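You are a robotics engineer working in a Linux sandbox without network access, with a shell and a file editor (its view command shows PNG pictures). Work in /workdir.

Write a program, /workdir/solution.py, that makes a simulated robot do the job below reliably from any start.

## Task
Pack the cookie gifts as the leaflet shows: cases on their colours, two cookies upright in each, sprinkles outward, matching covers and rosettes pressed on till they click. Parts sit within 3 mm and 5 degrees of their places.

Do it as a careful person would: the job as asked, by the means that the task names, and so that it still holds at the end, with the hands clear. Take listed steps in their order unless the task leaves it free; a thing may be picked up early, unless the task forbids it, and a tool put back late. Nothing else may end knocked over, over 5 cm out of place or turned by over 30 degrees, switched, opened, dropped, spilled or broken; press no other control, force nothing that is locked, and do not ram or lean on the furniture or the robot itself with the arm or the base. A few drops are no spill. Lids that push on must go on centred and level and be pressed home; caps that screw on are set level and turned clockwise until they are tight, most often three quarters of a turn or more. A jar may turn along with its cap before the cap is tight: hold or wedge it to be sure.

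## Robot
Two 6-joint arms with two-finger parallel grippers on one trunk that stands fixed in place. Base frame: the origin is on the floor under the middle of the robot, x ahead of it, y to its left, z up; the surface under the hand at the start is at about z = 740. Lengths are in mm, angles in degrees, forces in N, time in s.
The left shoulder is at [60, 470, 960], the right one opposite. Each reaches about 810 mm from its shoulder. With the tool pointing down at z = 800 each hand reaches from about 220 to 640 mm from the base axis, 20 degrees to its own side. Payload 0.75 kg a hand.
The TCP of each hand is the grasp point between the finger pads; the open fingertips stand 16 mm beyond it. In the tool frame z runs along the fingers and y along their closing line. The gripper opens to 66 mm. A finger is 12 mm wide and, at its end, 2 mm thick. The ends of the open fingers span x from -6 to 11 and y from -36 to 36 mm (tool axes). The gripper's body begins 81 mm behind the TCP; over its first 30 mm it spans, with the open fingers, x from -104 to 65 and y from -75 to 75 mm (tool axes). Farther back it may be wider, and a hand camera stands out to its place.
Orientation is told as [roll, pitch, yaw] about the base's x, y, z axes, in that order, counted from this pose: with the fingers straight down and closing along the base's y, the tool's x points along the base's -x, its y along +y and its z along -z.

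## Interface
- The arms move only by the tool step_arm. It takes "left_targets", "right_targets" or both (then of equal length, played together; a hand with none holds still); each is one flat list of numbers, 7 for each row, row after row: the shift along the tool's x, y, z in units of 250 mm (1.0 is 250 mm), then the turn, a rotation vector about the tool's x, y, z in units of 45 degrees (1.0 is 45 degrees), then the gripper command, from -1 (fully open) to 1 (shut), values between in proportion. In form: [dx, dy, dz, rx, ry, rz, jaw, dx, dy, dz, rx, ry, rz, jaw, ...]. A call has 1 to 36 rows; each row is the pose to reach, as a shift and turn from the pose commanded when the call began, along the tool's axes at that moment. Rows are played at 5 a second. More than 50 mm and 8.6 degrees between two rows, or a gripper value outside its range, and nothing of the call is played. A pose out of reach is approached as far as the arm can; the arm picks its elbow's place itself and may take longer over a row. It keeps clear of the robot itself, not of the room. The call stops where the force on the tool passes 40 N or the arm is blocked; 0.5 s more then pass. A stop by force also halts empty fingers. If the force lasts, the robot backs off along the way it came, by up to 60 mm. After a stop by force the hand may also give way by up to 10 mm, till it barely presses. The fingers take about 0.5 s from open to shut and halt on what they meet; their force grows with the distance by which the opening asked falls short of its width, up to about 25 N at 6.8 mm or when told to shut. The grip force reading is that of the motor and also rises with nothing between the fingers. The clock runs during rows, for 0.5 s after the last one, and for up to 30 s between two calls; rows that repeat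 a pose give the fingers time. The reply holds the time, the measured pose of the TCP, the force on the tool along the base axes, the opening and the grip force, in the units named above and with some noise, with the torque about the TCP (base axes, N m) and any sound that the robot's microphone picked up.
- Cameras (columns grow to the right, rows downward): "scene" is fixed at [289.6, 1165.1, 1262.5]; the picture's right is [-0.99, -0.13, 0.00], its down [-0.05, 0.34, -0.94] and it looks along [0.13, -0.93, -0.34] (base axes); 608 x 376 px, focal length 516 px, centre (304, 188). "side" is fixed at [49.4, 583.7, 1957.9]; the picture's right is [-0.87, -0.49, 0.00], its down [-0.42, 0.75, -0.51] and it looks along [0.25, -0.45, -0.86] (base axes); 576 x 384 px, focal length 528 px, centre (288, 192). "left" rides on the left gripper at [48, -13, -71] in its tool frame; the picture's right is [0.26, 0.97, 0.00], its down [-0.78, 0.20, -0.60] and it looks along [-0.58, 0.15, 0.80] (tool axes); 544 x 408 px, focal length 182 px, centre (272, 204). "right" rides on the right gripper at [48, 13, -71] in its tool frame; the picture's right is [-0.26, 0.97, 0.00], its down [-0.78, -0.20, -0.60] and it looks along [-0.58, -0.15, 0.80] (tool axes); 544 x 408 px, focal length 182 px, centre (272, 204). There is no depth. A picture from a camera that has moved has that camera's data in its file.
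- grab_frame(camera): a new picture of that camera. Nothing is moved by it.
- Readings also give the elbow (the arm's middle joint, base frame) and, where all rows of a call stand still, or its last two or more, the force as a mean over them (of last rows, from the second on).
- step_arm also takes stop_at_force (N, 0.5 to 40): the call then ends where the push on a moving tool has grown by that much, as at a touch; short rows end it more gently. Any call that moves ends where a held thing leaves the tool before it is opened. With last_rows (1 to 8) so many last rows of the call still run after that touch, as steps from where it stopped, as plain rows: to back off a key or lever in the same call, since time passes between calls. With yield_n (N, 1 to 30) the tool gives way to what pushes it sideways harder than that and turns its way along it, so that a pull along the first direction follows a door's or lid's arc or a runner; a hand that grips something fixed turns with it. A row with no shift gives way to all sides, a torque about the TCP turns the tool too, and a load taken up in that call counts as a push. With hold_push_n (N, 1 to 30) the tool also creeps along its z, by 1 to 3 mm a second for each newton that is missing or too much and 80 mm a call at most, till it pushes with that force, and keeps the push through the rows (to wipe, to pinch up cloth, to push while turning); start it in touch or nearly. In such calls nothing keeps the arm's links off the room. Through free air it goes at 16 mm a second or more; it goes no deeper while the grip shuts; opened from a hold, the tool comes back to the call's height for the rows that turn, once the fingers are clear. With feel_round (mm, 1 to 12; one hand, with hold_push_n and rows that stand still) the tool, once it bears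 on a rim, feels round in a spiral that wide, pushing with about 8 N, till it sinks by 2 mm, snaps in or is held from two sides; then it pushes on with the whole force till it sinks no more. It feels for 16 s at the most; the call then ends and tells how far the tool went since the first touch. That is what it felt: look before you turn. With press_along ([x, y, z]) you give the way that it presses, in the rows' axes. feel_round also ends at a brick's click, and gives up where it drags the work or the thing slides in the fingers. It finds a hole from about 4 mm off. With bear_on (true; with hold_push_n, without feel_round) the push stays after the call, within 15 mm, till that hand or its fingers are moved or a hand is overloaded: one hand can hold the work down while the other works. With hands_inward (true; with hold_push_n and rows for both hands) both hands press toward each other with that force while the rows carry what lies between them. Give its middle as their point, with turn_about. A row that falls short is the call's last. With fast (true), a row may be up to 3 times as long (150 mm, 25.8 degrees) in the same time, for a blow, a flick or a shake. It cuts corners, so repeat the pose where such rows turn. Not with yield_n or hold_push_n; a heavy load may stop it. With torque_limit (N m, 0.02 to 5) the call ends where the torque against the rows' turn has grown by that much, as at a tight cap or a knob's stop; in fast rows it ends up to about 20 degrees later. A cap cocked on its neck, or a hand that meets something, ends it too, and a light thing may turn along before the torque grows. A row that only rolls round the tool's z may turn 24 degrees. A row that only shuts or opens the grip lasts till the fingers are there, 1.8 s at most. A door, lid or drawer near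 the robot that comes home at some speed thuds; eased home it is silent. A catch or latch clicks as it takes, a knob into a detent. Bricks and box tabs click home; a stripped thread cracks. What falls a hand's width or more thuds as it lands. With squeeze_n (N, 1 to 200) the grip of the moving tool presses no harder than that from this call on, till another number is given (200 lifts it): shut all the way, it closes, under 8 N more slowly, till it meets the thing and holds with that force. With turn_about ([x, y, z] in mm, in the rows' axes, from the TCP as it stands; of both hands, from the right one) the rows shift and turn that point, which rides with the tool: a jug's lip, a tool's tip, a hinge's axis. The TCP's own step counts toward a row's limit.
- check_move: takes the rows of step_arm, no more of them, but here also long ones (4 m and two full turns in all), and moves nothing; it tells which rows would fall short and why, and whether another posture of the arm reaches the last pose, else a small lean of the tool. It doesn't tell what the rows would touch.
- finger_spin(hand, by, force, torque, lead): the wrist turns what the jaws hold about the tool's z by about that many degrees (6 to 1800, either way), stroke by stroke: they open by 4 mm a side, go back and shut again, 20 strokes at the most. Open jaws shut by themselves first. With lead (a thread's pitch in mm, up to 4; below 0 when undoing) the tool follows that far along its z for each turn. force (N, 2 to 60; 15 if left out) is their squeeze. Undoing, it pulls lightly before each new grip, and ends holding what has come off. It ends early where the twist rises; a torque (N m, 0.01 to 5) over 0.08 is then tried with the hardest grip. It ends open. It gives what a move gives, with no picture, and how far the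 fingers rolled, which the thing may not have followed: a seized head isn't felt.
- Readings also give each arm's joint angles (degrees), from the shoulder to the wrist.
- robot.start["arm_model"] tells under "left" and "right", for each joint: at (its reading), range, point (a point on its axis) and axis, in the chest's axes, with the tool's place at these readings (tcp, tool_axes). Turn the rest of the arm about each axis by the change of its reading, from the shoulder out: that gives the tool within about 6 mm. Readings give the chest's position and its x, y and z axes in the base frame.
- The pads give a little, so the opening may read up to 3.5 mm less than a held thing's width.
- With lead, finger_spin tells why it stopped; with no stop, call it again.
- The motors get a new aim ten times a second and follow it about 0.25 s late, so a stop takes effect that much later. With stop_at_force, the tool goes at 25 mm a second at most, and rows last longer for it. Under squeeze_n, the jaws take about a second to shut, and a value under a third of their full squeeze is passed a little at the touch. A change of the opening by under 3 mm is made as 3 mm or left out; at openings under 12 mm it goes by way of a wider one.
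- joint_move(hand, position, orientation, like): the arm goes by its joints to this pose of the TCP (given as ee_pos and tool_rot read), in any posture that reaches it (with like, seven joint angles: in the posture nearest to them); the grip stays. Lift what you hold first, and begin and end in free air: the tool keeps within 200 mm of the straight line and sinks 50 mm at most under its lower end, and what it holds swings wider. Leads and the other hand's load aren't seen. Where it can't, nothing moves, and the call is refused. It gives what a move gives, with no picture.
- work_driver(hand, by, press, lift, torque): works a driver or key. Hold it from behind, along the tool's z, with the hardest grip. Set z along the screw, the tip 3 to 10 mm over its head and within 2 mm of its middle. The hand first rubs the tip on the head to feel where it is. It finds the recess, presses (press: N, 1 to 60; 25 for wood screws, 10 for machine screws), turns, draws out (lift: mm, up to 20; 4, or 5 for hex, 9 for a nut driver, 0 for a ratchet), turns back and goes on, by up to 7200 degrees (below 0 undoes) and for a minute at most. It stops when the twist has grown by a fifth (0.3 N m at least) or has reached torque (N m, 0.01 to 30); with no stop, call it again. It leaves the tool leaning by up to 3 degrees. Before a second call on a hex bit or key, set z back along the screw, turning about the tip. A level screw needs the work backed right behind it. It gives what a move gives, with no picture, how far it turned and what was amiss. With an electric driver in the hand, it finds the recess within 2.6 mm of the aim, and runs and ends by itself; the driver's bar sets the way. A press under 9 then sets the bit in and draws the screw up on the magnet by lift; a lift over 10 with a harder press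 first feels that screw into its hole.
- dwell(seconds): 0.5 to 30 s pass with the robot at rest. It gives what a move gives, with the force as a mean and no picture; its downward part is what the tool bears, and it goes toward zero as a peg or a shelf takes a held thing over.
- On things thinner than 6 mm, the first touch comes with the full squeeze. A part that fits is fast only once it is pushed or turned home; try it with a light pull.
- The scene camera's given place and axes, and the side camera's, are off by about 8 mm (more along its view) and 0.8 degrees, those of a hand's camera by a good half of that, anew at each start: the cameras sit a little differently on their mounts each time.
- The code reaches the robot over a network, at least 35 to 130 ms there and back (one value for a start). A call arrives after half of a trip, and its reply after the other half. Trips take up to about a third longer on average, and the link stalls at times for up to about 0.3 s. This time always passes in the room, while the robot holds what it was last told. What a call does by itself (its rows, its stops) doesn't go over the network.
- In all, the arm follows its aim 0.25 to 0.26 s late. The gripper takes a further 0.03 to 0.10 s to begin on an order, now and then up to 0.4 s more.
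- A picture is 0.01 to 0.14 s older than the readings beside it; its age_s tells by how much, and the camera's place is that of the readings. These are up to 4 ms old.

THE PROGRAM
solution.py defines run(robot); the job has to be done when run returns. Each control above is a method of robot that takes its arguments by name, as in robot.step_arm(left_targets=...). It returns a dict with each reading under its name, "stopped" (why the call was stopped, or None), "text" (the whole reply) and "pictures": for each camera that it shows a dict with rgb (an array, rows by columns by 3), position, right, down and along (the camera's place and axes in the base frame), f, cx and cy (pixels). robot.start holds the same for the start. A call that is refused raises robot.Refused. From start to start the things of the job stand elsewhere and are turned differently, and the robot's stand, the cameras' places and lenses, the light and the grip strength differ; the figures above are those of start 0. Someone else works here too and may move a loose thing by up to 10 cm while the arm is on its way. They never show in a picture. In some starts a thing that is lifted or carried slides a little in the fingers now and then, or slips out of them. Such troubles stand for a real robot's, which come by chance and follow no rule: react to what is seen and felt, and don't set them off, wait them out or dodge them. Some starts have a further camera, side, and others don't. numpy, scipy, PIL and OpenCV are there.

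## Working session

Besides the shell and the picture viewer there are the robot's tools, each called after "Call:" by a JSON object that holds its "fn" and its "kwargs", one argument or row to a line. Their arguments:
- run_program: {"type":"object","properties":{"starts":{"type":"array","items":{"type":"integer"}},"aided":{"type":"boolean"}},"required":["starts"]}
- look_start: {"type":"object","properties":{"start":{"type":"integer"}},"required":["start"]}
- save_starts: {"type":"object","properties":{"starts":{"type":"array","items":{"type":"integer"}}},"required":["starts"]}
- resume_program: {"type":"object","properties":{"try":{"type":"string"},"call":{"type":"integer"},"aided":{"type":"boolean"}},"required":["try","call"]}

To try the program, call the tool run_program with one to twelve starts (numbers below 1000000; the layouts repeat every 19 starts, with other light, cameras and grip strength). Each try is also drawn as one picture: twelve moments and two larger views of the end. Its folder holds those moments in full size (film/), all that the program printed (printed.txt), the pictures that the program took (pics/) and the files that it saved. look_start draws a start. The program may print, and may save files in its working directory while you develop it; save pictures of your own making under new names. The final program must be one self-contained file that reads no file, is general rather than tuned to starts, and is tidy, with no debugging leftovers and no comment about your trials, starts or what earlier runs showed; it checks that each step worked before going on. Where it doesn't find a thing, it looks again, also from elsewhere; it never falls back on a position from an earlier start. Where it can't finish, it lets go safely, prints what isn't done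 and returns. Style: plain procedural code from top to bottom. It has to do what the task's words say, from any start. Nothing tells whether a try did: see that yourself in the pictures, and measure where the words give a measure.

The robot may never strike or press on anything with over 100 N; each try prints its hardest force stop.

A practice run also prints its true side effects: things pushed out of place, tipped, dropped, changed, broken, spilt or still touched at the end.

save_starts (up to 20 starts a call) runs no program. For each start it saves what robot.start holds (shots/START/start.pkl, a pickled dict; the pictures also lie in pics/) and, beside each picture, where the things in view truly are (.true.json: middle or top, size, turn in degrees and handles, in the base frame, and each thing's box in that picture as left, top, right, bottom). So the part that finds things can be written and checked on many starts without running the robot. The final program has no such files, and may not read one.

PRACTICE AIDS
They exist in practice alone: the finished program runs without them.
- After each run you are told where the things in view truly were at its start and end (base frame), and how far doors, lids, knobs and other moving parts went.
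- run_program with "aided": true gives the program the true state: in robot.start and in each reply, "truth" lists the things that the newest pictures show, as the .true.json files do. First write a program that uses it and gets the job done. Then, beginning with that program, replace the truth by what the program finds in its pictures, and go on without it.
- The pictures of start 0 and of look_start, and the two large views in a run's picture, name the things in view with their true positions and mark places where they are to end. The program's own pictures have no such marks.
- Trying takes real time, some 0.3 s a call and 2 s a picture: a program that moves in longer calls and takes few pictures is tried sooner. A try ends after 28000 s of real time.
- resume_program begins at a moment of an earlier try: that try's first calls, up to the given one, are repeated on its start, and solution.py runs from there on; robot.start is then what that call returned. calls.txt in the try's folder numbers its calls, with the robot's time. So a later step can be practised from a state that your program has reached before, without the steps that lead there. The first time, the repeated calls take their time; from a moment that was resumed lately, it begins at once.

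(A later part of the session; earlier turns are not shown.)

View /workdir/runs/050_start142/film.png

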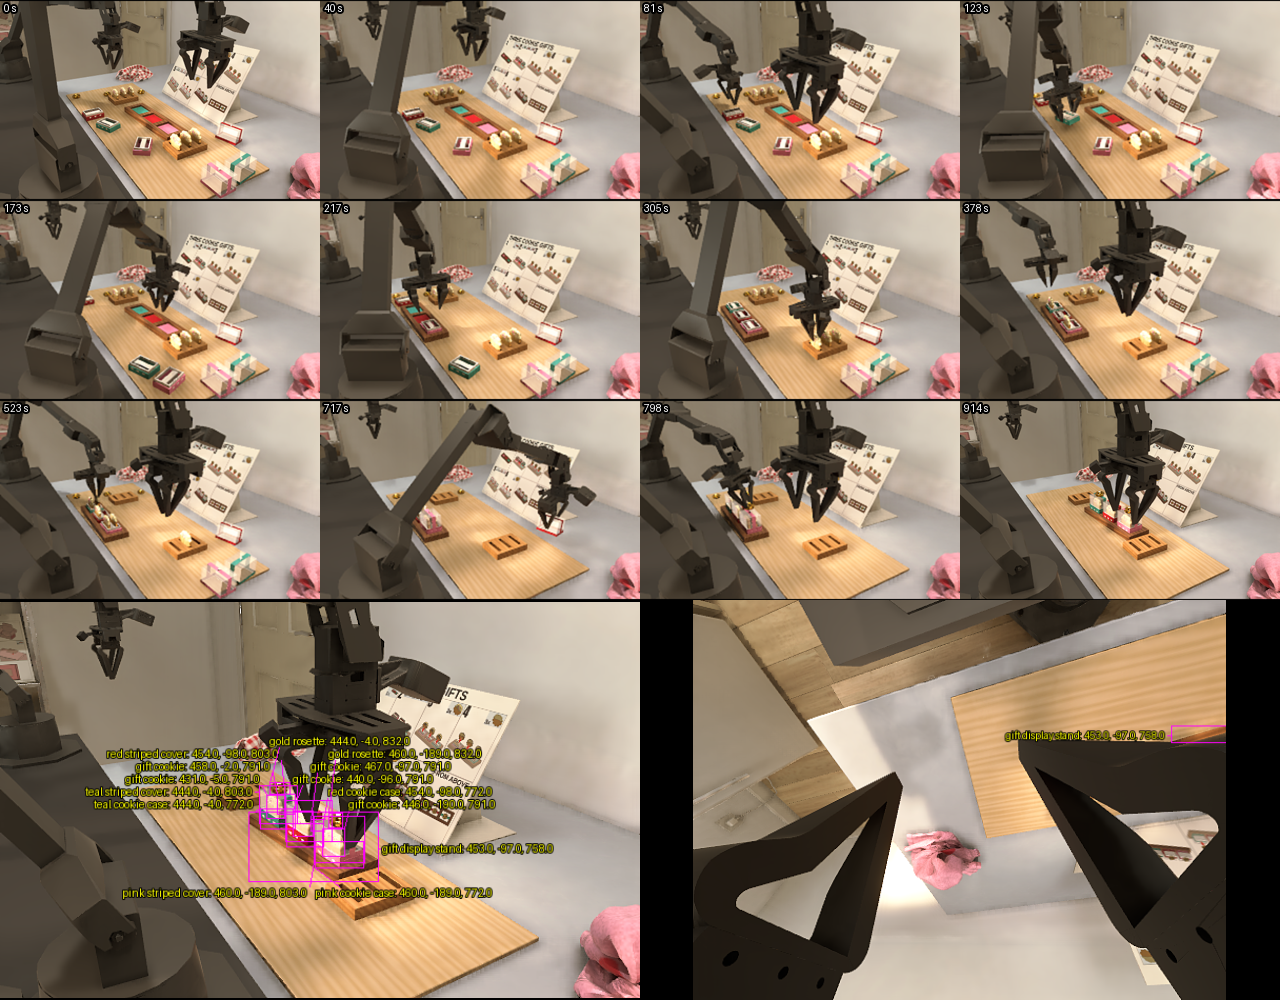

